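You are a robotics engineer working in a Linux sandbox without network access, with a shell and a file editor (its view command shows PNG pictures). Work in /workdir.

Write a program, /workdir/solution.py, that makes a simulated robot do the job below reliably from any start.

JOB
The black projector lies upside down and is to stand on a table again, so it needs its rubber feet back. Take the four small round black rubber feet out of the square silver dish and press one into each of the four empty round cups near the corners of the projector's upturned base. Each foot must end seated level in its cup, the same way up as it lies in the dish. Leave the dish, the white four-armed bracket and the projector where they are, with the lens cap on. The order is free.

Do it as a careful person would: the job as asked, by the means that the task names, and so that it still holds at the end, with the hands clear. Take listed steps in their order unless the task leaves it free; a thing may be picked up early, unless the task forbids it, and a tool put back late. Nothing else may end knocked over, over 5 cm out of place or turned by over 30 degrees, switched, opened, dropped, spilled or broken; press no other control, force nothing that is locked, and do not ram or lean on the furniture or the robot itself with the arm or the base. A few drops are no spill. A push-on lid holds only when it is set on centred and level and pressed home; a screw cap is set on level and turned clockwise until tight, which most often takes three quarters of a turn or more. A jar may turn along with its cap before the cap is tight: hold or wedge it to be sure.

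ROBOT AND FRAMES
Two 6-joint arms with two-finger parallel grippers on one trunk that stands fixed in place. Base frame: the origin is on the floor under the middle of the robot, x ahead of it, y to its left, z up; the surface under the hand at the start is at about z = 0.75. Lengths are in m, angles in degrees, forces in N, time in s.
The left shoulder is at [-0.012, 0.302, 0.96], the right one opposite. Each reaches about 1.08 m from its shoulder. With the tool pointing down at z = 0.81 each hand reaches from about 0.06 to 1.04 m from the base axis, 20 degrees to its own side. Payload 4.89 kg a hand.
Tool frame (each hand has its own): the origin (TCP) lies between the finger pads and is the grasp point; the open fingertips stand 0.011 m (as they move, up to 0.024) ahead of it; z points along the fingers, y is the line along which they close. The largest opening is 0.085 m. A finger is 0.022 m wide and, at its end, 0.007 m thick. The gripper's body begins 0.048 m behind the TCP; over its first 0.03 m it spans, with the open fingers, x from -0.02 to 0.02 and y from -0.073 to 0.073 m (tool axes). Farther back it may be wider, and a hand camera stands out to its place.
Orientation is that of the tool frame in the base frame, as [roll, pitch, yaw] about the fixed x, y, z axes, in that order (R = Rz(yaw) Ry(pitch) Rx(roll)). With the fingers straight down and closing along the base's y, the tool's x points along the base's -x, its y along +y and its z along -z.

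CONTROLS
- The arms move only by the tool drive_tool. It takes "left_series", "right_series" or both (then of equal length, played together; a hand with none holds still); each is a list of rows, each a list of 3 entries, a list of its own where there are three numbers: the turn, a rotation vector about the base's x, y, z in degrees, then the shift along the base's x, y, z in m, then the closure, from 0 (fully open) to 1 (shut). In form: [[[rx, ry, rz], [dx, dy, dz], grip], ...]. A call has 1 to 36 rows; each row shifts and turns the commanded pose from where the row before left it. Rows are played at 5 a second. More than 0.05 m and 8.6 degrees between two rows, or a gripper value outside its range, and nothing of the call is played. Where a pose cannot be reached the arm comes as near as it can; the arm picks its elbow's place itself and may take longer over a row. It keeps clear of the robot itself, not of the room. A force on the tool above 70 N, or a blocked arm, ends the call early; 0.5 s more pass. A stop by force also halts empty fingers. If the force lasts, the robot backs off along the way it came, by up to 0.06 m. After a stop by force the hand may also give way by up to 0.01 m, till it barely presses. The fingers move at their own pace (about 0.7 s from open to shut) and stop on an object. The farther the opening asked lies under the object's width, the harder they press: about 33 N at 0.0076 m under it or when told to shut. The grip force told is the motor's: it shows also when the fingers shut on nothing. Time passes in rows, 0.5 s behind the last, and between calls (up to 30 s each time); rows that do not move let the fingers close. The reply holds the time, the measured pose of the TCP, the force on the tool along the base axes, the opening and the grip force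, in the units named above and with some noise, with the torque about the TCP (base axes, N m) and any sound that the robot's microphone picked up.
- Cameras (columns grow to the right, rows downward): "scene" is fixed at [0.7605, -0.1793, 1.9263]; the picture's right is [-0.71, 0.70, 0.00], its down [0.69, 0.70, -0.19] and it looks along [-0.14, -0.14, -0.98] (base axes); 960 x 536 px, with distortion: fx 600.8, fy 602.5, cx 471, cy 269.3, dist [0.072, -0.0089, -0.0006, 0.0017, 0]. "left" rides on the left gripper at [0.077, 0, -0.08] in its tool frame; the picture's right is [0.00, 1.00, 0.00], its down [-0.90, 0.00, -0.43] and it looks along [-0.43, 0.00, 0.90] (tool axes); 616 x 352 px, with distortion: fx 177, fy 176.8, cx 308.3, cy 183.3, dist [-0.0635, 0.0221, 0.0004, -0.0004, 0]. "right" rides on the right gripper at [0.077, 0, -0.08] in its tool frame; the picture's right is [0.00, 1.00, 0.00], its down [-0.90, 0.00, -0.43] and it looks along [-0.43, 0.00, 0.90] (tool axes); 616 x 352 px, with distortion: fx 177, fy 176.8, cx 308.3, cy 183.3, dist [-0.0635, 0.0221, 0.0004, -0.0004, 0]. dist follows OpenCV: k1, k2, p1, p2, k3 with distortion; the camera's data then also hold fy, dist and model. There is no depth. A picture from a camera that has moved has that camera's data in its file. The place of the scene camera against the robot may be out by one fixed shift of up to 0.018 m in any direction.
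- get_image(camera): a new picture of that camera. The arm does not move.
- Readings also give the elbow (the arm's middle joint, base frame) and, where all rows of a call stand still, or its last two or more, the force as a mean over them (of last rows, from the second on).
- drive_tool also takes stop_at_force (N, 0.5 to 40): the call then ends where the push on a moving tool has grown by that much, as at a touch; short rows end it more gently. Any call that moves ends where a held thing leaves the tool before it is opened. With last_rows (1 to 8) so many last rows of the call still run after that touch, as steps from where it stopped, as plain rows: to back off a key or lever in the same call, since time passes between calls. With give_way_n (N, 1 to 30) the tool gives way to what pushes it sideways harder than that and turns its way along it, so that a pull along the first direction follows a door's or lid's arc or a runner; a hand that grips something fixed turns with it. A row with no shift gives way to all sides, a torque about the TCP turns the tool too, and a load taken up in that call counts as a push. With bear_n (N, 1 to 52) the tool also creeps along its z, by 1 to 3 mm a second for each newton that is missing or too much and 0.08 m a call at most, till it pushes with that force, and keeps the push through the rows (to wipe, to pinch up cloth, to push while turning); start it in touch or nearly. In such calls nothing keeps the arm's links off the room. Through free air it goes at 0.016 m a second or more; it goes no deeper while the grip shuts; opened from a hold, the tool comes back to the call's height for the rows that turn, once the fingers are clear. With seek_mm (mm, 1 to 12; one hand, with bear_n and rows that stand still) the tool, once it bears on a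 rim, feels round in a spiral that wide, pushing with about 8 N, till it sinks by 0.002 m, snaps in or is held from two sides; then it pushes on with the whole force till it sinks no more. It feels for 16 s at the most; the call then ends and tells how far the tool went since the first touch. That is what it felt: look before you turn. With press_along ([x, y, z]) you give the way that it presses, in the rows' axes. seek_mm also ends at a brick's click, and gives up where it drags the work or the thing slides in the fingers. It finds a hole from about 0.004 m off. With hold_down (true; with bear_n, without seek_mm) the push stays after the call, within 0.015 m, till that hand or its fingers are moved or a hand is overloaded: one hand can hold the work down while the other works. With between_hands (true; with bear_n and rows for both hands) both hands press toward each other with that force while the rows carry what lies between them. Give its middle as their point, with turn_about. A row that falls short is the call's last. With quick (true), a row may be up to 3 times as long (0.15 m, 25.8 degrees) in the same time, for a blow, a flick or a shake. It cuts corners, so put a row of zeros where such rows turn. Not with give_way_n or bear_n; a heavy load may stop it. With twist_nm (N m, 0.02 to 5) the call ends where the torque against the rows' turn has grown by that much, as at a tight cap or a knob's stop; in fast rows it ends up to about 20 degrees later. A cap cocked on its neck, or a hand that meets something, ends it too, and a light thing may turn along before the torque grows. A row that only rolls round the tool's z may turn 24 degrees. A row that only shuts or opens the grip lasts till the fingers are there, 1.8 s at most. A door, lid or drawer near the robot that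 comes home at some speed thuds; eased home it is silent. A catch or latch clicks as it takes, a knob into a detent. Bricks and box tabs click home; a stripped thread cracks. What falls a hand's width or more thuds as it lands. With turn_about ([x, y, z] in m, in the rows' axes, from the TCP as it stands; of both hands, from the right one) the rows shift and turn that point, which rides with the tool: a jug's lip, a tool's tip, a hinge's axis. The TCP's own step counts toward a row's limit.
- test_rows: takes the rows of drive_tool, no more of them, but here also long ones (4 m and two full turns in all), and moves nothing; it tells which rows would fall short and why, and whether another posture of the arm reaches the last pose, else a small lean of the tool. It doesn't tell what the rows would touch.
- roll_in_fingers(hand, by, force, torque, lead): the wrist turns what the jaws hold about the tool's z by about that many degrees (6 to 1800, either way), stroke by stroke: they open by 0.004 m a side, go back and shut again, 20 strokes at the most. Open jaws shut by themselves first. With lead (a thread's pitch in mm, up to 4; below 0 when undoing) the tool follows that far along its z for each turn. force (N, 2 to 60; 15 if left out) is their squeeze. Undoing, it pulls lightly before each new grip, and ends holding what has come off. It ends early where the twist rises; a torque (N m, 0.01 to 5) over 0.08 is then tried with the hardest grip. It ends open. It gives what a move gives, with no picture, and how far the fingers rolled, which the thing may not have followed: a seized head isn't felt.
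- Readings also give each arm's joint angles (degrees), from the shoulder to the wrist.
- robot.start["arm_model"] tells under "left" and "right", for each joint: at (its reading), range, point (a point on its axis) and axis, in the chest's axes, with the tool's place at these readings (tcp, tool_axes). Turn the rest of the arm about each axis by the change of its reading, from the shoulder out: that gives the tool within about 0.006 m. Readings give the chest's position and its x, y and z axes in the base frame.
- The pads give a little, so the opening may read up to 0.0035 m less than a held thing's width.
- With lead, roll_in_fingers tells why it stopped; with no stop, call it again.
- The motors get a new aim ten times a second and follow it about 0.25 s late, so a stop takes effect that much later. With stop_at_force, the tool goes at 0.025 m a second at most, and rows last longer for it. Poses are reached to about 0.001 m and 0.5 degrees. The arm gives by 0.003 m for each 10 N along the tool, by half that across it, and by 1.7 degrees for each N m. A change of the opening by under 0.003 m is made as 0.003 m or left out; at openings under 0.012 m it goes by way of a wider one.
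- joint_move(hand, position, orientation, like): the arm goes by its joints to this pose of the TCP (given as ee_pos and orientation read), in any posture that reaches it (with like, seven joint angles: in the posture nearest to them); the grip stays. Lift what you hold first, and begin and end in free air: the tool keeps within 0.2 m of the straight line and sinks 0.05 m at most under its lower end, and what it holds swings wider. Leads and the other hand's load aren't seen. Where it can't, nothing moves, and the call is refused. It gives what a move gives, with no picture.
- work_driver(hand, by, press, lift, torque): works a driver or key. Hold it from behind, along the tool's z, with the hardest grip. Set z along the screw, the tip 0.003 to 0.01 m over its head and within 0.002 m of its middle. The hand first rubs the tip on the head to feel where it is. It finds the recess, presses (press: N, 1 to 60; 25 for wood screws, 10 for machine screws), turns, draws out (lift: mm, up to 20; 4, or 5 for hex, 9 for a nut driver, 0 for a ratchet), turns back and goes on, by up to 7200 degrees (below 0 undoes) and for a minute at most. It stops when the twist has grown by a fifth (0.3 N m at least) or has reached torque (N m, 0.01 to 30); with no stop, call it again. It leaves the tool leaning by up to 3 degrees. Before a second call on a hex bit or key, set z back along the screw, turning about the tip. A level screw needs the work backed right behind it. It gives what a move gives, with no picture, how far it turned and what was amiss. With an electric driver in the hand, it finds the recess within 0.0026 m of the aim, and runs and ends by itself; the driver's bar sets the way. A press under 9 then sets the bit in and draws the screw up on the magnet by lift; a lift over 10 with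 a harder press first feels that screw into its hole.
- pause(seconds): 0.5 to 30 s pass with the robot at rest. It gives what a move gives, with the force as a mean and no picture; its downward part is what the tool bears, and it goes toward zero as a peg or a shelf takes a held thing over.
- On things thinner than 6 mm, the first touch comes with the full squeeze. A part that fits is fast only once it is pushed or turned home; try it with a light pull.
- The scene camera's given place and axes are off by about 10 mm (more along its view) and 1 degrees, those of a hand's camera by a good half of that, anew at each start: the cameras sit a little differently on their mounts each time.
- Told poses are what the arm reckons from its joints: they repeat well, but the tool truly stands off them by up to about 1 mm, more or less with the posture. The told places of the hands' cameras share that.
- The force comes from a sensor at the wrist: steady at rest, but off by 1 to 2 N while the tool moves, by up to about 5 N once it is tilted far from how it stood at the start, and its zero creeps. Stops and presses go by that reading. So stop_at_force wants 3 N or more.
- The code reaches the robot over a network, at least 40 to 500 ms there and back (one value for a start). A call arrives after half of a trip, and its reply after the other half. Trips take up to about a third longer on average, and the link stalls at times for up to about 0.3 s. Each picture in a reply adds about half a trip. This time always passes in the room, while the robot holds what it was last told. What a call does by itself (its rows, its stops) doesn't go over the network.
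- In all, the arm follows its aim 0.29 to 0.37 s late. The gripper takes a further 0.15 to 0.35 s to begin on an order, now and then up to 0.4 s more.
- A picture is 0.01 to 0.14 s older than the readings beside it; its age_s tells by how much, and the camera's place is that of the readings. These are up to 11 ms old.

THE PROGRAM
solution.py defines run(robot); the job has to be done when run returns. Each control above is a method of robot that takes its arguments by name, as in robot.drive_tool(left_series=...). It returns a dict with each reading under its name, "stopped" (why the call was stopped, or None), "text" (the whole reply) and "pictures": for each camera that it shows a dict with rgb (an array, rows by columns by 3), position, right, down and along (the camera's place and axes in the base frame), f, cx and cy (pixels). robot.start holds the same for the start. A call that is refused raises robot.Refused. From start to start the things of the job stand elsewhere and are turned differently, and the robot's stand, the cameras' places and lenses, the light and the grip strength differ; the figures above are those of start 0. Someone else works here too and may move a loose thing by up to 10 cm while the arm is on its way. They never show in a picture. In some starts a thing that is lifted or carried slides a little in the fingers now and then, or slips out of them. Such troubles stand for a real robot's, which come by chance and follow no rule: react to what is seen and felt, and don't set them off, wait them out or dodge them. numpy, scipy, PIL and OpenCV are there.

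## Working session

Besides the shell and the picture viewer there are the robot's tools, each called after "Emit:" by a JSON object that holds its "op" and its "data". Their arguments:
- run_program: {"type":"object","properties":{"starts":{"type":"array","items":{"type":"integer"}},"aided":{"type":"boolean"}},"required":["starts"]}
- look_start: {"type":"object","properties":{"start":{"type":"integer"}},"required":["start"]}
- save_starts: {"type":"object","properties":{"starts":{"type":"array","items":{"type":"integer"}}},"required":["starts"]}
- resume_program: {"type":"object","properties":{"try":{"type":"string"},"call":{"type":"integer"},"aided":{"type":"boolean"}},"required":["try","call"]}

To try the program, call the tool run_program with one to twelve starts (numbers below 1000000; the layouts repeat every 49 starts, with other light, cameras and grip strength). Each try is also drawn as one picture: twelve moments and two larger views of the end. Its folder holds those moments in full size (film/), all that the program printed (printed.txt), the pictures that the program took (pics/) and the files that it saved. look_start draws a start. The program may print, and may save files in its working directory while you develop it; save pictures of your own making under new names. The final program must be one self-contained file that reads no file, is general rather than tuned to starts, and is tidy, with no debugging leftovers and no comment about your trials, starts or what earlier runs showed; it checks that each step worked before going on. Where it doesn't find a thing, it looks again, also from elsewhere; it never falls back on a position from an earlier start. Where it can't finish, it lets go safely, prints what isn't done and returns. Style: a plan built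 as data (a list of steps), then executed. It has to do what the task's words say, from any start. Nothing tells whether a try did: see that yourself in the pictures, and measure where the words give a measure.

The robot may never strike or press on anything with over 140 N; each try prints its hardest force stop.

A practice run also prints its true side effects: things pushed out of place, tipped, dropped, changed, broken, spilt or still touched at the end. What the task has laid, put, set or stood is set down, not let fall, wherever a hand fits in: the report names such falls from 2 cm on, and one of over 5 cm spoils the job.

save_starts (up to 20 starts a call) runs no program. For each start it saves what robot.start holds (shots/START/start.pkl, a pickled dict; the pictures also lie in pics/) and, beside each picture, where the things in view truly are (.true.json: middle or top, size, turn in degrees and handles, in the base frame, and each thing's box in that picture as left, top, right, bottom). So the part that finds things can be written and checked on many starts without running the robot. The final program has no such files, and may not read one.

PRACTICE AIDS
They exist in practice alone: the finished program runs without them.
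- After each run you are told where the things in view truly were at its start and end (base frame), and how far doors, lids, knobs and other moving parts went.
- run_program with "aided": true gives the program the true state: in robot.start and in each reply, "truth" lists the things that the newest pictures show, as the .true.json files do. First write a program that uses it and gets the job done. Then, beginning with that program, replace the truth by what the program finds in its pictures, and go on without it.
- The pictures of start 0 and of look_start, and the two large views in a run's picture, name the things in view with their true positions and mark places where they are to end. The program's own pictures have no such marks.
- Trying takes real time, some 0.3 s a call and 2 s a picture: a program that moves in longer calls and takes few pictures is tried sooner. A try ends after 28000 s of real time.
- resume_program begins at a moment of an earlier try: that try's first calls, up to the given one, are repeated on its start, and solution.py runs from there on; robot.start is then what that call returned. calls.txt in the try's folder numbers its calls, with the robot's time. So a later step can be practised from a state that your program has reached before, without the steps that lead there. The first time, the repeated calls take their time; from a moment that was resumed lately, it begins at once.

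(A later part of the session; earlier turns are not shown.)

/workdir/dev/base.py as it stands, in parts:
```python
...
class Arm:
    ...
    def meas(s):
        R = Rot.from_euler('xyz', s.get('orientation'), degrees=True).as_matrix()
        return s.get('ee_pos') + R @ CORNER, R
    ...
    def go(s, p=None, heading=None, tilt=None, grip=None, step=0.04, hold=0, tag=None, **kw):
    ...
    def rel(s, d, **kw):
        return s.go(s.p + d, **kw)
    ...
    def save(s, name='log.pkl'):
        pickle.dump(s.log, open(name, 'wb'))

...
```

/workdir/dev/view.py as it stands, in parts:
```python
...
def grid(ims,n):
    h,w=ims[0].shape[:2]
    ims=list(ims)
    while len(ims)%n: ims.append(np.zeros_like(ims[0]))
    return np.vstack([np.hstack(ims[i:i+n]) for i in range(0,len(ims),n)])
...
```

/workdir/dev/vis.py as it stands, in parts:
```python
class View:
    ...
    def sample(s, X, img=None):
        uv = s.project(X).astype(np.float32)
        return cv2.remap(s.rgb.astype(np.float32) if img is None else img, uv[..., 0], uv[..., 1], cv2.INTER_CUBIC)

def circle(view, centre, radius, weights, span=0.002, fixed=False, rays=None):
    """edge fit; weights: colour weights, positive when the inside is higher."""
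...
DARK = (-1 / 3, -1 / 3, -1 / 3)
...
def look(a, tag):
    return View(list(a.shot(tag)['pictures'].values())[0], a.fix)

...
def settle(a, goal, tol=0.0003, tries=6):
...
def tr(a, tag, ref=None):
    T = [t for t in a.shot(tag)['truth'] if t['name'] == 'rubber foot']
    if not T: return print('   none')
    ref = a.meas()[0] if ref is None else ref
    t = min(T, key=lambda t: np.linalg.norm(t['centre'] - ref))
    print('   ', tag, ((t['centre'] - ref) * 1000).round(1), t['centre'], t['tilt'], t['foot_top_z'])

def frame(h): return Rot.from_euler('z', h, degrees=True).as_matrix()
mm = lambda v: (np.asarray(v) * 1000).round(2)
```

Emit:
{"op": "run_program", "data": {"starts": [8], "aided": true}}

```text
start 8: the program ran to its end; ended at 524 s after 472 calls; force stops 0; side effects: none; picture: runs/009_start8/film.png
truly, at the start (base frame, m): rubber foot middle [0.598, -0.118, 0.756], turned -90.0 degrees; lens side rear foot cup top [0.944, -0.248, 0.865], turned -87.0 degrees; rubber foot middle [0.562, -0.118, 0.756], turned -90.0 degrees; lens side front foot cup top [0.786, -0.258, 0.865], turned -87.0 degrees; rubber foot middle [0.598, -0.082, 0.756], turned -90.0 degrees; vent side rear foot cup top [0.931, -0.02, 0.865], turned -87.0 degrees; rubber foot middle [0.562, -0.082, 0.756], turned -90.0 degrees; vent side front foot cup top [0.772, -0.029, 0.865], turned -87.0 degrees; screw dish middle [0.58, -0.1, 0.756], turned -90.0 degrees; projector middle [0.842, -0.14, 0.81], turned -87.0 degrees; lens cap middle [0.691, -0.231, 0.822], turned -87.0 degrees; ceiling bracket middle [1.206, -0.34, 0.775], turned -90.0 degrees; focus ring middle [0.701, -0.23, 0.822], turned to 20.0 degrees (shut 0.0, open 120.0); tilt foot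 middle [0.747, -0.161, 0.857], turned -87.0 degrees
truly, at the end (base frame, m): rubber foot middle [0.945, -0.248, 0.868], turned -109.0 degrees; lens side rear foot cup top [0.944, -0.248, 0.865], turned -87.0 degrees; lens side front foot cup top [0.786, -0.258, 0.865], turned -87.0 degrees; rubber foot middle [0.598, -0.082, 0.756], turned -90.0 degrees; vent side rear foot cup top [0.931, -0.02, 0.865], turned -87.0 degrees; rubber foot middle [0.598, -0.118, 0.756], turned -90.0 degrees; vent side front foot cup top [0.772, -0.029, 0.865], turned -87.0 degrees; screw dish middle [0.58, -0.1, 0.756], turned -90.0 degrees; projector middle [0.842, -0.14, 0.81], turned -87.0 degrees; lens cap middle [0.692, -0.231, 0.822], turned -87.0 degrees; ceiling bracket middle [1.206, -0.34, 0.775], turned -90.0 degrees; tilt foot middle [0.747, -0.161, 0.857], turned -87.0 degrees; focus ring middle [0.701, -0.23, 0.822], turned to 20.0 degrees (shut 0.0, open 120.0); dust filter middle [0.863, 0.004, 0.817], turned -87.0 degrees; cross-head screwdriver middle [0.975, -0.486, 0.761], turned 85.0 degrees; precision screwdriver middle [1.057, -0.324, 0.757], turned 39.0 degrees
truly, parts that move: focus ring turns from 0 (shut) to 120 (open) degrees: 20 at the start, 20 to 20 on the way, 20 at the end; inner pliers handle turns from 0 (shut) to 172 (open) degrees: -0 at the start, -0 to -0 on the way, -0 at the end; outer pliers handle turns from 0 (shut) to 172 (open) degrees: -0 at the start, -0 to -0 on the way, -0 at the end
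] [0.945, -0.248, 0.868] 0 [0.865, 0.87]
touch [ 0.9457 -0.2488  0.8691] err [ 0.3 -0.5  0. ] F [2.5 0.6 2.6] w 0.0 33.6 e on the tool changed by as mu 262.1
== settle 5 [ 0.5   0.15 -0.31] foot before [-0.92  0.3   0.81]
shut [ 0.5637 -0.0812  0.7545] err [ 0.2 -0.  -0.2] F [2.  0.4 1.8] w 0.0101 27.5  281.4
held [-1.39 -0.77  0.81] 5.0 0.6041666666666666 prot 0.99
cup [ 1.02 -0.5   0.  ] 3.46 1.0 w 0.0101
cup [ 0.92 -0.31  0.  ] 3.37 1.0 w 0.0101
cup [ 0.97 -0.45  0.  ] 3.42 1.0 w 0.0101
cup [ 1.09 -0.45  0.  ] 3.35 1.0 w 0.0101
(0, 0) [-0.32 -0.11] z -0.27 [1.3 1.2 1.8] 0.0101
    in [0. 0. 5.] [0.786, -0.258, 0.87] 0 [0.867, 0.872]
(0.5, 0) [0.37 0.77] z -0.47 [2.1 0.8 2. ] 0.0101
(1, 0) [0.44 0.05] z -0.47 [2.1 0.8 2.4] 0.0101
(1.5, 0) [ 1.2  -0.01] z -0.27 [1.6 1.2 2. ] 0.0101
(-0.5, 0) [-0.19 -0.52] z -0.27 [2.1 0.6 2.5] 0.0101
(-1, 0) [-1.12  0.3 ] z -0.37 [2.2 1.2 2.1] 0.0101
(-1.5, 0) [-0.85  0.39] z -0.37 [1.8 0.8 2.1] 0.0101
(0, 0.5) [0.22 0.28] z -0.47 [2.  1.1 2.7] 0.0101
(0, 1) [0.46 1.14] z -0.57 [2.1 1.1 2.5] 0.0101
(0, 1.5) [-0.65  1.16] z -0.37 [2.3 0.4 2.4] 0.0101
(0, -0.5) [ 0.16 -0.7 ] z -0.37 [1.8 1.1 2.6] 0.0101
(0, -1) [-0.29 -0.7 ] z -0.07 [2.  0.6 2.5] 0.0101
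(0, -1.5) [-1.02 -1.88] z 0.33 [2.2 0.7 3. ] 0.0101
(0, 0) [-0.08  0.55] z -0.37 [1.5 0.5 2.7] 0.0101
    in [0. 0. 5.] [0.786, -0.258, 0.87] 0 [0.867, 0.872]
    released [0. 0. 3.] [0.786, -0.258, 0.868] 0 [0.865, 0.87]
    released [0. 0. 3.] [0.786, -0.258, 0.868] 0 [0.865, 0.87]
touch [ 0.7869 -0.2577  0.8696] err [-0.7 -0.5  0. ] F [1.7 0.9 2.8] w 0.0 32.4 e on the tool changed by as mu 507.8
press [ 0.7869 -0.2577  0.8694] err [-0.7 -0.6  1.8] F [2.1 0.8 5.8] w 0.0 32.9  509.1
press [ 0.7869 -0.2577  0.8693] err [-0.7 -0.5  3.6] F [1.9 0.5 9.9] w 0.0 32.8  510.4
press [ 0.7868 -0.2577  0.8692] err [-0.8 -0.5  5.6] F [ 1.   1.1 13.6] w 0.0 32.6  511.7
press [ 0.7868 -0.2575  0.8691] err [-0.8 -0.3  7.5] F [ 1.3  1.2 17.3] w 0.0 32.5  513.0
press [ 0.7868 -0.2575  0.869 ] err [-0.8 -0.3  9.4] F [ 0.5  0.9 21.1] w 0.0 33.2  514.3
press [ 0.7868 -0.2575  0.869 ] err [-0.8 -0.3 11.4] F [-2.5  0.7 23.3] w 0.0 32.8  515.7
press [ 0.7868 -0.2574  0.8689] err [-0.8 -0.3 13.3] F [-3.5  0.9 26.7] w 0.0 33.3  517.0
press [ 0.7868 -0.2574  0.869 ] err [-0.8 -0.2 15.3] F [-3.5  1.2 31. ] w 0.0 32.7  518.3
    pressed [0. 0. 3.] [0.786, -0.258, 0.868] 0 [0.865, 0.87]
touch [ 0.7872 -0.2578  0.8693] err [-0.4 -0.6  0. ] F [1.8 0.2 2.9] w 0.0 32.8 e on the tool changed by as mu 523.3
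```

```bash
cd /workdir; cat $(ls -d runs/* | tail -1)/printed.txt | head -45 | sed 's/on the tool changed.*//' | cut -c1-150
```

```text
cal 22 0.12 [ -4.7   1.  -10.5] [-0.72 -0.32  0.36] [[0.5, 0.0, -0.2], [0.4, -0.0, -0.7], [0.5, 0.2, -0.2], [0.3, 0.0, -0.2]]
== settle 5 [-0.36  0.55  0.2 ] foot before [-0.71 -0.62  0.75]
shut [ 0.5627 -0.1172  0.7551] err [-0.2  0.6  0.2] F [2.  0.1 2.2] w 0.0101 25.4  45.8
held [-0.76 -0.91  0.65] 4.95 0.5833333333333334 prot 1.6
cup [ 1.17 -0.77  0.  ] 3.48 1.0 w 0.0101
cup [ 0.75 -0.78  0.  ] 3.44 1.0 w 0.0101
cup [ 1.1  -1.02  0.  ] 3.49 1.0 w 0.0101
cup [ 1.   -0.93  0.  ] 3.47 1.0 w 0.0101
(0, 0) [-0.15  0.12] z -0.55 [2.5 0.4 2.9] 0.0101
    in [1. 0. 4.] [0.945, -0.248, 0.869] 0 [0.867, 0.872]
(0.5, 0) [0.25 0.26] z -0.35 [2.6 0.8 2.8] 0.0101
(1, 0) [1.42 0.13] z 0.65 [2.3 1.1 2.9] 0.0101
(1.5, 0) [ 1.33 -0.05] z 0.65 [2.3 0.7 2.9] 0.0101
(-0.5, 0) [ 0.08 -0.33] z -0.55 [1.9 0.6 2.5] 0.0101
(-1, 0) [-1.26 -0.1 ] z -0.75 [2.3 0.5 2.4] 0.0101
(-1.5, 0) [-1.31  0.02] z -0.45 [2.  0.5 3.1] 0.0101
(0, 0.5) [-0.06  0.3 ] z -0.45 [2.6 0.9 3.1] 0.0101
(0, 1) [-0.29  0.83] z -0.67 [2.1 0.3 1.8] 0.0101
(0, 1.5) [-0.06  0.75] z -0.55 [2.  0.1 2.6] 0.0101
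(0, -0.5) [-0.64 -0.2 ] z -0.45 [1.4 0.9 3.5] 0.0101
(0, -1) [-0.09 -0.68] z -0.75 [1.9 0.9 3.1] 0.0101
(0, -1.5) [-0.13 -1.13] z 1.53 [1.4 0.8 1.7] 0.0101
(0, 0) [-0.42  0.47] z -0.45 [2.  0.7 2.4] 0.0101
    in [0. 0. 3.] [0.944, -0.248, 0.868] 0 [0.866, 0.871]
    released [1. 0. 3.] [0.945, -0.248, 0.868] 0 [0.865, 0.87]
    released [1. 0. 3.] [0.945, -0.248, 0.868] 0 [0.865, 0.87]
touch [ 0.946  -0.2486  0.8693] err [ 0.6 -0.3  0. ] F [2.  0.9 2.5] w 0.0 32.4 e 
press [ 0.9459 -0.2486  0.8693] err [ 0.5 -0.3  1.9] F [1.8 0.8 5.3] w 0.0 32.8  247.7
press [ 0.9459 -0.2486  0.8691] err [ 0.5 -0.3  3.7] F [1.6 1.1 8.5] w 0.0 32.7  249.0
press [ 0.946  -0.2486  0.869 ] err [ 0.5 -0.3  5.6] F [ 1.4  0.8 11.9] w 0.0 33.1  250.3
press [ 0.946  -0.2487  0.8689] err [ 0.6 -0.3  7.6] F [ 0.8  1.  15. ] w 0.0 32.8  251.6
press [ 0.9458 -0.2487  0.8687] err [ 0.4 -0.4  9.4] F [ 0.3  0.9 17.8] w 0.0 33.1  252.9
press [ 0.9458 -0.2488  0.8687] err [ 0.3 -0.5 11.4] F [ 0.1  1.  19.6] w 0.0 33.2  254.2
press [ 0.9458 -0.2489  0.8686] err [ 0.3 -0.5 13.3] F [-0.3  1.4 24.1] w 0.0 32.7  255.6
press [ 0.9458 -0.2488  0.8686] err [ 0.4 -0.5 15.3] F [-0.8  1.3 25.9] w 0.0 32.9  256.9
    pressed [1. 0. 3.] [0.945, -0.248, 0.868] 0 [0.865, 0.87]
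touch [ 0.9457 -0.2488  0.8691] err [ 0.3 -0.5  0. ] F [2.5 0.6 2.6] w 0.0 33.6 e 
== settle 5 [ 0.5   0.15 -0.31] foot before [-0.92  0.3   0.81]
shut [ 0.5637 -0.0812  0.7545] err [ 0.2 -0.  -0.2] F [2.  0.4 1.8] w 0.0101 27.5  281.4
held [-1.39 -0.77  0.81] 5.0 0.6041666666666666 prot 0.99
cup [ 1.02 -0.5   0.  ] 3.46 1.0 w 0.0101
cup [ 0.92 -0.31  0.  ] 3.37 1.0 w 0.0101
cup [ 0.97 -0.45  0.  ] 3.42 1.0 w 0.0101
cup [ 1.09 -0.45  0.  ] 3.35 1.0 w 0.0101
(0, 0) [-0.32 -0.11] z -0.27 [1.3 1.2 1.8] 0.0101
```

```bash
cd /workdir
awk '$2>225 && $2<250' runs/009_start8/calls.txt | tr '\n' ';'
cat dev/base.py dev/vis.py > solution.py; cat >> solution.py <<'EOF'

def run(robot):
    class R2:
        start = dict(robot.start)
    import pickle
    s = dict(robot.start)
    print([k for k in s])
    s.setdefault('arm_model', {'right': {'point': [[0.06, -0.42, 0.0]]}})
    R2.start = s; R2.drive_tool = robot.drive_tool; R2.get_image = robot.get_image
    a = Arm(R2, 'right'); a.grip = 1
    a.fix = np.r_[np.array([-4.7, 1, -10.5]) / 1000, np.radians([-0.72, -0.32, 0.36])]
    cup = np.array([0.944, -0.248, 0.865]); H = frame(a.heading); c = np.array([0.9454, -0.2483, 0.865])
    def pos(tag):
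        a.go(c + H @ [-0.03, 0, 0.012], hold=1)
        v = look(a, tag)
        tr(a, tag, cup)
    def nudge(sgn):
        a.go(c + H @ [0, sgn * 0.018, 0.012]); settle(a, c + H @ [0, sgn * 0.018, 0.0034])
        a.rel(H @ [0, -sgn * 0.014, 0], step=0.001, stop_at_force=3)
        print('nudge', sgn, mm(H.T @ (a.meas()[0] - c)), bool(a.last['stopped']))
        a.rel(H @ [0, sgn * 0.002, 0]); a.rel([0, 0, 0.01]); pos('n')
    pos('start')
    for F in (0, 5, 15, 30, 45):
        if F:
            settle(a, np.r_[c[:2], 0.876]); a.rel([0, 0, -0.012], step=0.001, stop_at_force=3)
            p = a.p.copy()
            a.rel([0, 0, -F / 1700], step=0.004, hold=5, tag='press %d' % F)
            a.go(p + [0, 0, 0.01])
        nudge(1); nudge(-1)
    a.save()
EOF
```

```text
200 225.2 s drive_tool;201 226.3 s drive_tool;202 228.2 s drive_tool;203 229.7 s drive_tool;204 229.8 s get_image;205 230.7 s drive_tool;206 232.4 s drive_tool;207 232.5 s get_image;208 233.7 s drive_tool;209 234.6 s drive_tool;210 235.7 s drive_tool;211 236.6 s drive_tool;212 237.7 s drive_tool;213 238.6 s drive_tool;214 239.7 s drive_tool;215 240.7 s drive_tool;216 241.8 s drive_tool;217 242.7 s drive_tool;218 243.8 s drive_tool;219 246.3 s drive_tool;220 247.7 s drive_tool;221 249.0 s drive_tool;
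```

```bash
cd /workdir; ls; ls dev runs; cat solution.py
```

```text
dev
pics
runs
shots
solution.py
start0
dev:
ba.py
base.py
db.py
view.py
vis.py

runs:
003_start0
004_start0
005_start0
006_start3
007_start8
008_start8
009_start8
import numpy as np, pickle, cv2
from scipy.spatial.transform import Rotation as Rot
from scipy.optimize import least_squares
np.set_printoptions(precision=4, suppress=True, linewidth=200)
UP = np.array([0.0, 0.0, 1.0])
CORNER = np.array([-0.011, 0.0, 0.0239])

def attitude(heading, tilt):
    h, t = np.radians([heading, tilt])
    ahead = np.array([np.cos(h), np.sin(h), 0.0])
    z = np.sin(t) * ahead - np.cos(t) * UP
    x = np.cos(t) * ahead + np.sin(t) * UP
    return np.column_stack([x, np.cross(z, x), z])

def wrap(a):
    return (a + 180.0) % 360.0 - 180.0

class Arm:
    def __init__(s, robot, side):
        s.r, s.side = robot, side
        s.sign = 1 if side == 'right' else -1
        s.base = np.array(robot.start['chest position']) + robot.start['arm_model'][side]['point'][0]
        s.last = robot.start
        s.grip = 0.0
        s.log = []
        s.quiet = False
        s.sync()
    def get(s, k): return np.array(s.last[s.side + '_' + k])
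    def meas(s):
        R = Rot.from_euler('xyz', s.get('orientation'), degrees=True).as_matrix()
        return s.get('ee_pos') + R @ CORNER, R
    def sync(s):
        s.p, s.R = s.meas()
        s.heading = np.degrees(np.arctan2(s.R[1, 1], s.R[0, 1])) + 90
        h = np.radians(s.heading)
        s.tilt = np.degrees(np.arctan2(s.R[:2, 2] @ [np.cos(h), np.sin(h)], -s.R[2, 2]))
    def bearing(s, p): return np.degrees(np.arctan2(p[1] - s.base[1], p[0] - s.base[0]))
    def swing(s, p, heading): return (s.sign * (heading - s.bearing(p)) + 5) % 360 - 5
    def head(s, p, swing): return s.bearing(p) + s.sign * swing
    def joints(s, p, R):
        z = R[:, 2]
        w = p - R @ CORNER - 0.242 * z - s.base
        phi = np.arctan2(w[1], w[0]) - s.sign * np.arcsin(min(1, 0.134 / np.hypot(w[0], w[1])))
        u = np.array([np.cos(phi), np.sin(phi), 0]); n = np.cross(UP, u)
        e = np.cross(z, n); e /= np.linalg.norm(e)
        w1 = w - s.sign * 0.134 * n - 0.1 * e
        d = np.linalg.norm(w1)
        el = np.arccos(np.clip((d * d - 0.425 ** 2 - 0.392 ** 2) / (2 * 0.425 * 0.392), -1, 1))
        sh = np.arctan2(w1 @ u, w1[2]) - np.arctan2(0.392 * np.sin(el), 0.425 + 0.392 * np.cos(el))
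        q5 = sh + el + np.arctan2(e[2], e @ u)
        q6 = np.arccos(s.sign * (z @ n))
        q7 = s.sign * np.arctan2(np.cross(-e, R[:, 0]) @ z, -e @ R[:, 0])
        return np.degrees([s.sign * phi, sh, el, q5, q6, q7])
    def show(s, tag):
        L = s.last; p, R = s.meas()
        ex = [k[:40] + ':' + str(v)[:60] for k, v in L.items() if k not in s.r.start and k != 'truth' and 'joints allow' not in k and 'mean' not in k and 'stopped in' not in k]
        print(tag, p, 'err', np.round((p - s.p) * 1000, 1), 'F', s.get('ft_force'), 'w', s.get('width'), s.get('gripper_force'), (L['stopped'] or '')[:70][-30:], L['clock'], *ex)
    def go(s, p=None, heading=None, tilt=None, grip=None, step=0.04, hold=0, tag=None, **kw):
        p = s.p if p is None else np.array(p, float)
        heading = s.heading if heading is None else heading
        tilt = s.tilt if tilt is None else tilt
        if grip is not None: s.grip = grip
        a0, a1 = s.swing(s.p, s.heading), s.swing(p, heading)
        turn = np.hypot(abs(a1 - a0) + abs(s.bearing(p) - s.bearing(s.p)), tilt - s.tilt)
        n = int(max(1, np.ceil(np.linalg.norm(p - s.p) / step - 1e-6), np.ceil(turn / 7)))
        rows = []; p0, R0 = s.p, s.R
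        for f in np.arange(1, n + 1) / n:
            p1 = s.p + f * (p - s.p)
            R1 = attitude(s.head(p1, a0 + f * (a1 - a0)), s.tilt + f * (tilt - s.tilt))
            rows.append([Rot.from_matrix(R1 @ R0.T).as_rotvec(degrees=True).tolist(), (p1 - R1 @ CORNER - p0 + R0 @ CORNER).tolist(), s.grip])
            p0, R0 = p1, R1
        rows += [[[0, 0, 0], [0, 0, 0], s.grip]] * hold
        start = s.p
        s.p, s.R, s.heading, s.tilt = p, R0, heading, tilt
        while rows:
            s.last = s.r.drive_tool(**{s.side + '_series': rows[:36]}, **kw); rows = rows[36:]
            if s.last['stopped']:
                if 'as much as was asked' in s.last['stopped']:
                    d = (p - start) / np.linalg.norm(p - start)
                    s.p = start + d * ((s.meas()[0] - start) @ d)
                else: s.sync()
                break
        bad = any('reach' in k for k in s.last)
        if tag or bad or (s.last['stopped'] and 'as was asked' not in s.last['stopped']) or any('sound' in k or 'heard' in k for k in s.last): s.show(tag or 'go')
        if bad: s.sync()
        return s.last
    def rel(s, d, **kw):
        return s.go(s.p + d, **kw)
    def shot(s, tag, cam=None):
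        L = s.r.get_image(camera=cam or s.side)
        s.log.append((tag, L, s.last, s.side))
        return L
    def save(s, name='log.pkl'):
        pickle.dump(s.log, open(name, 'wb'))

def truth(robot):
    T = robot.start['truth']
    dish = np.array([t for t in T if t['name'] == 'screw dish'][0]['centre'])
    pr = [t for t in T if t['name'] == 'projector'][0]
    R = Rot.from_euler('z', pr['yaw'], degrees=True).as_matrix()
    cups = [np.array(t['top']) for t in T if 'cup' in t['name']]
    feet = [dish + [x, y, 0] for x in (-.018, .018) for y in (-.018, .018)]
    return dish, feet, cups, (lambda x, y, z: R @ [x, y, 0] + [*pr['centre'][:2], z])

class View:
    def __init__(s, p, fix=np.zeros(6)):
        s.raw = p
        s.rgb = p['rgb']
        A = np.column_stack([p['right'], p['down'], p['along']])
        s.c = np.array(p['position']) + A @ fix[:3]
        s.A = A @ Rot.from_rotvec(fix[3:]).as_matrix()
    def project(s, X):
        p = s.raw
        Y = (np.asarray(X, float) - s.c) @ s.A
        z = np.maximum(Y[..., 2], 1e-3)
        x, y = Y[..., 0] / z, Y[..., 1] / z
        k1, k2, p1, p2, k3 = p['dist']; r2 = x * x + y * y; g = 1 + r2 * (k1 + r2 * (k2 + r2 * k3))
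        return np.stack([p['f'] * (x * g + 2 * p1 * x * y + p2 * (r2 + 2 * x * x)) + p['cx'], p['fy'] * (y * g + p1 * (r2 + 2 * y * y) + 2 * p2 * x * y) + p['cy']], -1)
    def sample(s, X, img=None):
        uv = s.project(X).astype(np.float32)
        return cv2.remap(s.rgb.astype(np.float32) if img is None else img, uv[..., 0], uv[..., 1], cv2.INTER_CUBIC)

def circle(view, centre, radius, weights, span=0.002, fixed=False, rays=None):
    """edge fit; weights: colour weights, positive when the inside is higher."""
    from scipy.ndimage import gaussian_filter1d
    img = view.rgb.astype(np.float32) @ np.array(weights, np.float32)
    ang = np.radians(np.arange(0, 360, 7.5) if rays is None else rays)
    dirs = np.column_stack([np.cos(ang), np.sin(ang), 0 * ang])
    c = np.array(centre, float); R = radius
    for it in range(4):
        rr = R + np.arange(-span, span + 1e-9, 0.0001) if it < 2 else R + np.arange(-0.0012, 0.00121, 0.0001)
        prof = view.sample(c + dirs[:, None] * rr[None, :, None], img)
        g = -gaussian_filter1d(prof, 3, axis=1, order=1, mode='nearest')
        k = np.argmax(g[:, 1:-1], 1) + 1; i = np.arange(len(k))
        a, b, d = g[i, k - 1], g[i, k], g[i, k + 1]
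        r = rr[k] + 0.0001 * np.clip(0.5 * (a - d) / np.minimum(a - 2 * b + d, -1e-9), -1, 1)
        w0 = np.clip(b / max(np.percentile(b, 60), 1e-6), 0, 1) ** 2
        M = np.column_stack([dirs[:, :2], np.ones(len(k))])
        x = np.array([0, 0, R]); w = w0
        for j in range(8):
            pr = 30.0 if fixed else 0.01
            x = np.linalg.solve(M.T @ (M * w[:, None]) + np.diag([1e-6, 1e-6, pr]), M.T @ (w * r) + [0, 0, pr * radius])
            e = r - M @ x
            w = w0 / (1 + (e / 0.0003) ** 2)
        c[:2] += x[:2]; R = x[2]
    good = (np.abs(e) < 0.0004) & (w0 > 0.15)
    return c, R, good.mean(), np.median(b)

DARK = (-1 / 3, -1 / 3, -1 / 3)
BRASS = (0.8, 0.6, -0.4)

def calibrate(a, feet):
    mid = np.mean(feet, 0); fix = np.zeros(6); pts = np.array(feet, float); obs = []
    for n, (sw, tilt, off) in enumerate([(20, 40, (-0.05, 0, .08)), (20, 40, (-0.055, 0, .02)), (20, 40, (-0.09, 0.03, .03)), (50, 40, (-0.055, -0.03, .02)), (50, 15, (-0.045, 0, .02)), (20, 15, (-0.045, 0, .02))]):
        h = a.head(mid, sw)
        a.go(mid + Rot.from_euler('z', h, degrees=True).apply(off), h, tilt, hold=1)
        p = list(a.shot('cal')['pictures'].values())[0]; v = View(p, fix)
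        # coarse shift
        g = np.arange(-.012, .0121, .001); S = np.stack(np.meshgrid(g, g, [0.]), -1).reshape(-1, 3)
        dark = cv2.GaussianBlur(v.rgb.astype(np.float32).mean(2), (0, 0), 2); dark = dark - cv2.GaussianBlur(dark, (0, 0), 5)
        sh = S[np.argmin(v.sample(S[:, None] + pts[None], dark).sum(1))]
        for j, f in enumerate(pts):
            c, R, sup, st = circle(v, f + sh, 0.005, DARK)
            if sup > 0.8: obs.append((p, j, v.project(c)))
        def res(x):
            return np.concatenate([View(p, x[:6]).project(x[6 + 3 * j:9 + 3 * j]) - m for p, j, m in obs] + [x[:3] / 0.005 * .15, x[3:6] / 0.01 * .15, (x[6:] - np.ravel(feet)) / 0.01 * .15])
        s = least_squares(res, np.r_[fix, pts.ravel()], x_scale=.001)
        fix, pts = s.x[:6], s.x[6:].reshape(-1, 3)
    print('cal', len(obs), s.fun[:2 * len(obs)].std().round(2), (fix[:3] * 1000).round(1), np.degrees(fix[3:]).round(2), ((pts - feet) * 1000).round(1).tolist())
    a.fix = fix
    return pts

def look(a, tag):
    return View(list(a.shot(tag)['pictures'].values())[0], a.fix)

def park(a):
    p = [0.42, -0.6 * a.sign, 1.12]
    a.go(p, a.head(p, 150), 0)

def settle(a, goal, tol=0.0003, tries=6):
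    aim = np.array(goal)
    for i in range(tries):
        if i: a.go(aim + [0, 0, 0.003])
        a.go(aim, hold=1)
        e = goal - a.meas()[0]
        if np.linalg.norm(e) < tol: break
        aim = aim + e * (1 if i == 0 else 0.6)
    return i

def tr(a, tag, ref=None):
    T = [t for t in a.shot(tag)['truth'] if t['name'] == 'rubber foot']
    if not T: return print('   none')
    ref = a.meas()[0] if ref is None else ref
    t = min(T, key=lambda t: np.linalg.norm(t['centre'] - ref))
    print('   ', tag, ((t['centre'] - ref) * 1000).round(1), t['centre'], t['tilt'], t['foot_top_z'])

def frame(h): return Rot.from_euler('z', h, degrees=True).as_matrix()
mm = lambda v: (np.asarray(v) * 1000).round(2)

def run(robot):
    class R2:
        start = dict(robot.start)
    import pickle
    s = dict(robot.start)
    print([k for k in s])
    s.setdefault('arm_model', {'right': {'point': [[0.06, -0.42, 0.0]]}})
    R2.start = s; R2.drive_tool = robot.drive_tool; R2.get_image = robot.get_image
    a = Arm(R2, 'right'); a.grip = 1
    a.fix = np.r_[np.array([-4.7, 1, -10.5]) / 1000, np.radians([-0.72, -0.32, 0.36])]
    cup = np.array([0.944, -0.248, 0.865]); H = frame(a.heading); c = np.array([0.9454, -0.2483, 0.865])
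    def pos(tag):
        a.go(c + H @ [-0.03, 0, 0.012], hold=1)
        v = look(a, tag)
        tr(a, tag, cup)
    def nudge(sgn):
        a.go(c + H @ [0, sgn * 0.018, 0.012]); settle(a, c + H @ [0, sgn * 0.018, 0.0034])
        a.rel(H @ [0, -sgn * 0.014, 0], step=0.001, stop_at_force=3)
        print('nudge', sgn, mm(H.T @ (a.meas()[0] - c)), bool(a.last['stopped']))
        a.rel(H @ [0, sgn * 0.002, 0]); a.rel([0, 0, 0.01]); pos('n')
    pos('start')
    for F in (0, 5, 15, 30, 45):
        if F:
            settle(a, np.r_[c[:2], 0.876]); a.rel([0, 0, -0.012], step=0.001, stop_at_force=3)
            p = a.p.copy()
            a.rel([0, 0, -F / 1700], step=0.004, hold=5, tag='press %d' % F)
            a.go(p + [0, 0, 0.01])
        nudge(1); nudge(-1)
    a.save()
```

Emit:
{"op": "resume_program", "data": {"try": "009_start8", "call": 206, "aided": true}}

```text
start 8: the program ran to its end; ended at 466 s after 215 calls; force stops 0; side effects: none; picture: runs/010_start8/film.png
truly, at the start (base frame, m): rubber foot middle [0.598, -0.118, 0.756], turned -90.0 degrees; lens side rear foot cup top [0.944, -0.248, 0.865], turned -87.0 degrees; rubber foot middle [0.562, -0.118, 0.756], turned -90.0 degrees; lens side front foot cup top [0.786, -0.258, 0.865], turned -87.0 degrees; rubber foot middle [0.598, -0.082, 0.756], turned -90.0 degrees; vent side rear foot cup top [0.931, -0.02, 0.865], turned -87.0 degrees; rubber foot middle [0.562, -0.082, 0.756], turned -90.0 degrees; vent side front foot cup top [0.772, -0.029, 0.865], turned -87.0 degrees; screw dish middle [0.58, -0.1, 0.756], turned -90.0 degrees; projector middle [0.842, -0.14, 0.81], turned -87.0 degrees; lens cap middle [0.691, -0.231, 0.822], turned -87.0 degrees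; ceiling bracket middle [1.206, -0.34, 0.775], turned -90.0 degrees; focus ring middle [0.701, -0.23, 0.822], turned to 20.0 degrees (shut 0.0, open 120.0); tilt foot middle [0.747, -0.161, 0.857], turned -87.0 degrees
truly, at the end (base frame, m): rubber foot middle [0.944, -0.248, 0.868], turned -114.0 degrees; lens side rear foot cup top [0.944, -0.248, 0.865], turned -87.0 degrees; rubber foot middle [0.598, -0.118, 0.756], turned -90.0 degrees; lens side front foot cup top [0.786, -0.258, 0.865], turned -87.0 degrees; rubber foot middle [0.598, -0.082, 0.756], turned -90.0 degrees; vent side rear foot cup top [0.931, -0.02, 0.865], turned -87.0 degrees; rubber foot middle [0.562, -0.082, 0.756], turned -90.0 degrees; vent side front foot cup top [0.772, -0.029, 0.865], turned -87.0 degrees; screw dish middle [0.58, -0.1, 0.756], turned -90.0 degrees; projector middle [0.842, -0.14, 0.81], turned -87.0 degrees; lens cap middle [0.691, -0.231, 0.823], turned -87.0 degrees; ceiling bracket middle [1.206, -0.34, 0.775], turned -90.0 degrees; tilt foot middle [0.747, -0.161, 0.857], turned -87.0 degrees; precision screwdriver middle [1.057, -0.324, 0.757], turned 39.0 degrees; inner pliers handle middle [1.035, -0.352, 0.756], turned to -0.0 degrees (shut 0.0, open 172.0); outer pliers handle middle [1.029, -0.365, 0.756], turned to -0.0 degrees (shut 0.0, open 172.0)
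truly, parts that move: focus ring turns from 0 (shut) to 120 (open) degrees: 20 at the start, 20 to 20 on the way, 20 at the end; inner pliers handle turns from 0 (shut) to 172 (open) degrees: -0 at the start, -0 to -0 on the way, -0 at the end; outer pliers handle turns from 0 (shut) to 172 (open) degrees: -0 at the start, -0 to -0 on the way, -0 at the end; first bracket arm slides from -46 (shut) to 24 (open) mm: -0 at the start, -0 to -0 on the way, -0 at the end
['stopped', 'text', 'clock', 'left_ee_pos', 'left_orientation', 'left_ft_force', 'left_mean force', 'left_ft_torque', 'left_width', 'left_gripper_force', 'left_joint angles', 'left_elbow', 'right_ee_pos', 'right_orientation', 'right_ft_force', 'right_mean force', 'right_ft_torque', 'right_width', 'right_gripper_force', 'right_joint angles', 'right_elbow', "right joints allow a turn about the tool's z of", 'chest position', 'chest axes', 'truth', 'pictures', 'arm_model']
    start [1. 0. 3.] [0.945, -0.248, 0.868] 0 [0.865, 0.87]
nudge 1 [0.24 9.63 3.11] True
    n [ 1. -1.  3.] [0.945, -0.249, 0.868] 0 [0.865, 0.87]
nudge -1 [ 0.06 -4.82  4.01] False
    n [0. 0. 3.] [0.944, -0.248, 0.868] 0 [0.865, 0.87]
press 5 [ 0.9453 -0.2488  0.8692] err [-0.1 -0.5  2.8] F [1.8 1.  7. ] w 0.0 32.9  270.8
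nudge 1 [-0.46  5.37  4.51] True
    n [0. 0. 3.] [0.944, -0.248, 0.868] 0 [0.865, 0.87]
nudge -1 [ 0.62 -6.15  3.91] True
    n [0. 0. 3.] [0.944, -0.248, 0.868] 0 [0.865, 0.87]
press 15 [ 0.9456 -0.2479  0.8687] err [ 0.2 -0.5  8.2] F [ 1.5  1.1 15.1] w 0.0 32.9  317.6
nudge 1 [-0.2   9.13  4.31] True
    n [0. 0. 3.] [0.944, -0.248, 0.868] 0 [0.865, 0.87]
nudge -1 [ 0.4  -6.83  4.01] True
    n [0. 0. 3.] [0.944, -0.248, 0.868] 0 [0.865, 0.87]
press 30 [ 0.9461 -0.2486  0.8686] err [ 0.7 -1.  16.8] F [-0.4  1.1 29. ] w 0.0 32.4  372.4
nudge 1 [-0.77  8.59  3.91] True
    n [0. 0. 3.] [0.944, -0.248, 0.868] 0 [0.865, 0.87]
nudge -1 [ 0.59 -4.37  4.01] True
    n [0. 0. 3.] [0.944, -0.248, 0.868] 0 [0.865, 0.87]
press 45 [ 0.946  -0.2487  0.8685] err [ 0.5 -1.4 25.7] F [-2.2  0.4 42.5] w 0.0 32.4  428.3
nudge 1 [-0.51  9.4   4.51] True
    n [0. 0. 3.] [0.944, -0.248, 0.868] 0 [0.865, 0.87]
nudge -1 [ 0.48 -6.2   4.01] True
    n [0. 0. 3.] [0.944, -0.248, 0.868] 0 [0.865, 0.87]
```

```bash
cd /workdir; ls runs/010_start8 runs/010_start8/pics | head -40; cat dev/view.py; grep -v "^\[" runs/010_start8/calls.txt | sed -n 205,235p | cut -c1-200
```

```text
runs/010_start8:
calls.txt
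film
film.png
log.pkl
pics
printed.txt
solution.py

runs/010_start8/pics:
241_right.json
241_right.png
242_right.json
242_right.png
260_right.json
260_right.png
261_right.json
261_right.png
273_right.json
273_right.png
274_right.json
274_right.png
288_right.json
288_right.png
289_right.json
289_right.png
307_right.json
307_right.png
308_right.json
308_right.png
342_right.json
342_right.png
343_right.json
343_right.png
361_right.json
361_right.png
362_right.json
362_right.png
394_right.json
394_right.png
import pickle,sys,cv2,numpy as np
def grid(ims,n):
    h,w=ims[0].shape[:2]
    ims=list(ims)
    while len(ims)%n: ims.append(np.zeros_like(ims[0]))
    return np.vstack([np.hstack(ims[i:i+n]) for i in range(0,len(ims),n)])
def pic(L):
    return list(L['pictures'].values())[0]
def gam(c,g=0.6): return (255*(c/255.)**g).astype(np.uint8)
def project(p, X):
    X=np.atleast_2d(X)-p['position']
    x=X@p['right']/(X@p['along']); y=X@p['down']/(X@p['along'])
    k1,k2,p1,p2,k3=p['dist']; r2=x*x+y*y; g=1+k1*r2+k2*r2*r2+k3*r2**3
    return np.c_[p['f']*(x*g+2*p1*x*y+p2*(r2+2*x*x))+p['cx'], p['fy']*(y*g+p1*(r2+2*y*y)+2*p2*x*y)+p['cy']]
def crop(p,uv,n=48,k=8,g=0.6):
    c=cv2.getRectSubPix(np.ascontiguousarray(p['rgb'][:,:,::-1]),(n,n),(round(uv[0])+.5,round(uv[1])+.5))
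    return cv2.resize(gam(c,g),(n*k,n*k),interpolation=cv2.INTER_CUBIC)
205 230.7 s drive_tool
206 232.4 s drive_tool
207 233.6 s drive_tool
208 233.6 s get_image
209 233.7 s get_image
210 234.8 s drive_tool
211 235.9 s drive_tool
212 236.8 s drive_tool
213 237.9 s drive_tool
214 238.9 s drive_tool
215 240.0 s drive_tool
216 240.9 s drive_tool
217 242.0 s drive_tool
218 242.9 s drive_tool
219 244.1 s drive_tool
220 245.0 s drive_tool
221 246.1 s drive_tool
222 249.0 s drive_tool
223 249.9 s drive_tool
224 250.8 s drive_tool
225 251.9 s drive_tool
226 252.0 s get_image
227 252.1 s get_image
228 253.0 s drive_tool
229 254.1 s drive_tool
230 255.1 s drive_tool
231 256.2 s drive_tool
232 257.1 s drive_tool
233 258.2 s drive_tool
234 261.7 s drive_tool
235 262.6 s drive_tool
```

```bash
cd /workdir
cat dev/base.py dev/vis.py > /tmp/lib.py
cat > /tmp/t.py <<'E'
import sys; sys.path[:0]=['/tmp','/workdir/dev']
from lib import *; from view import *
L=pickle.load(open('/workdir/runs/010_start8/log.pkl','rb'))
fix=np.r_[np.array([-4.7, 1, -10.5]) / 1000, np.radians([-0.72, -0.32, 0.36])]
ims=[]
for tag,im,last,side in L[::2]:
    v=View(pic(im),fix)
    c,R,s,st=circle(v,[0.9454,-0.2483,0.869],0.005,DARK)
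    g=np.arange(-.012,.012,.0001); X=np.stack(np.meshgrid(g,-g,[0.]),-1)[:,:,0]+[0.9454,-0.2483,0.869]
    ims.append(gam(np.clip(v.sample(X),0,255))[:,:,::-1])
    print(tag,c,R,s)
cv2.imwrite('/tmp/a.png',grid(ims,6))
E
python3 /tmp/t.py
```

```text
start [ 0.9447 -0.2478  0.869 ] 0.00544681564538022 0.4166666666666667
n [ 0.9448 -0.2481  0.869 ] 0.005406709890314819 0.4791666666666667
n [ 0.9444 -0.2489  0.869 ] 0.0061632371683081315 0.4583333333333333
n [ 0.9446 -0.249   0.869 ] 0.006137276831292 0.625
n [ 0.9446 -0.2488  0.869 ] 0.005832290975471464 0.5208333333333334
n [ 0.9445 -0.249   0.869 ] 0.006089184594314014 0.4166666666666667
n [ 0.9447 -0.2491  0.869 ] 0.005881486108548693 0.4166666666666667
n [ 0.9446 -0.2492  0.869 ] 0.006041064984756857 0.3958333333333333
n [ 0.9452 -0.2485  0.869 ] 0.005562523921104241 0.4375
n [ 0.945  -0.2493  0.869 ] 0.005794356331193179 0.5
n [ 0.9447 -0.2486  0.869 ] 0.005723726329643167 0.4583333333333333
```

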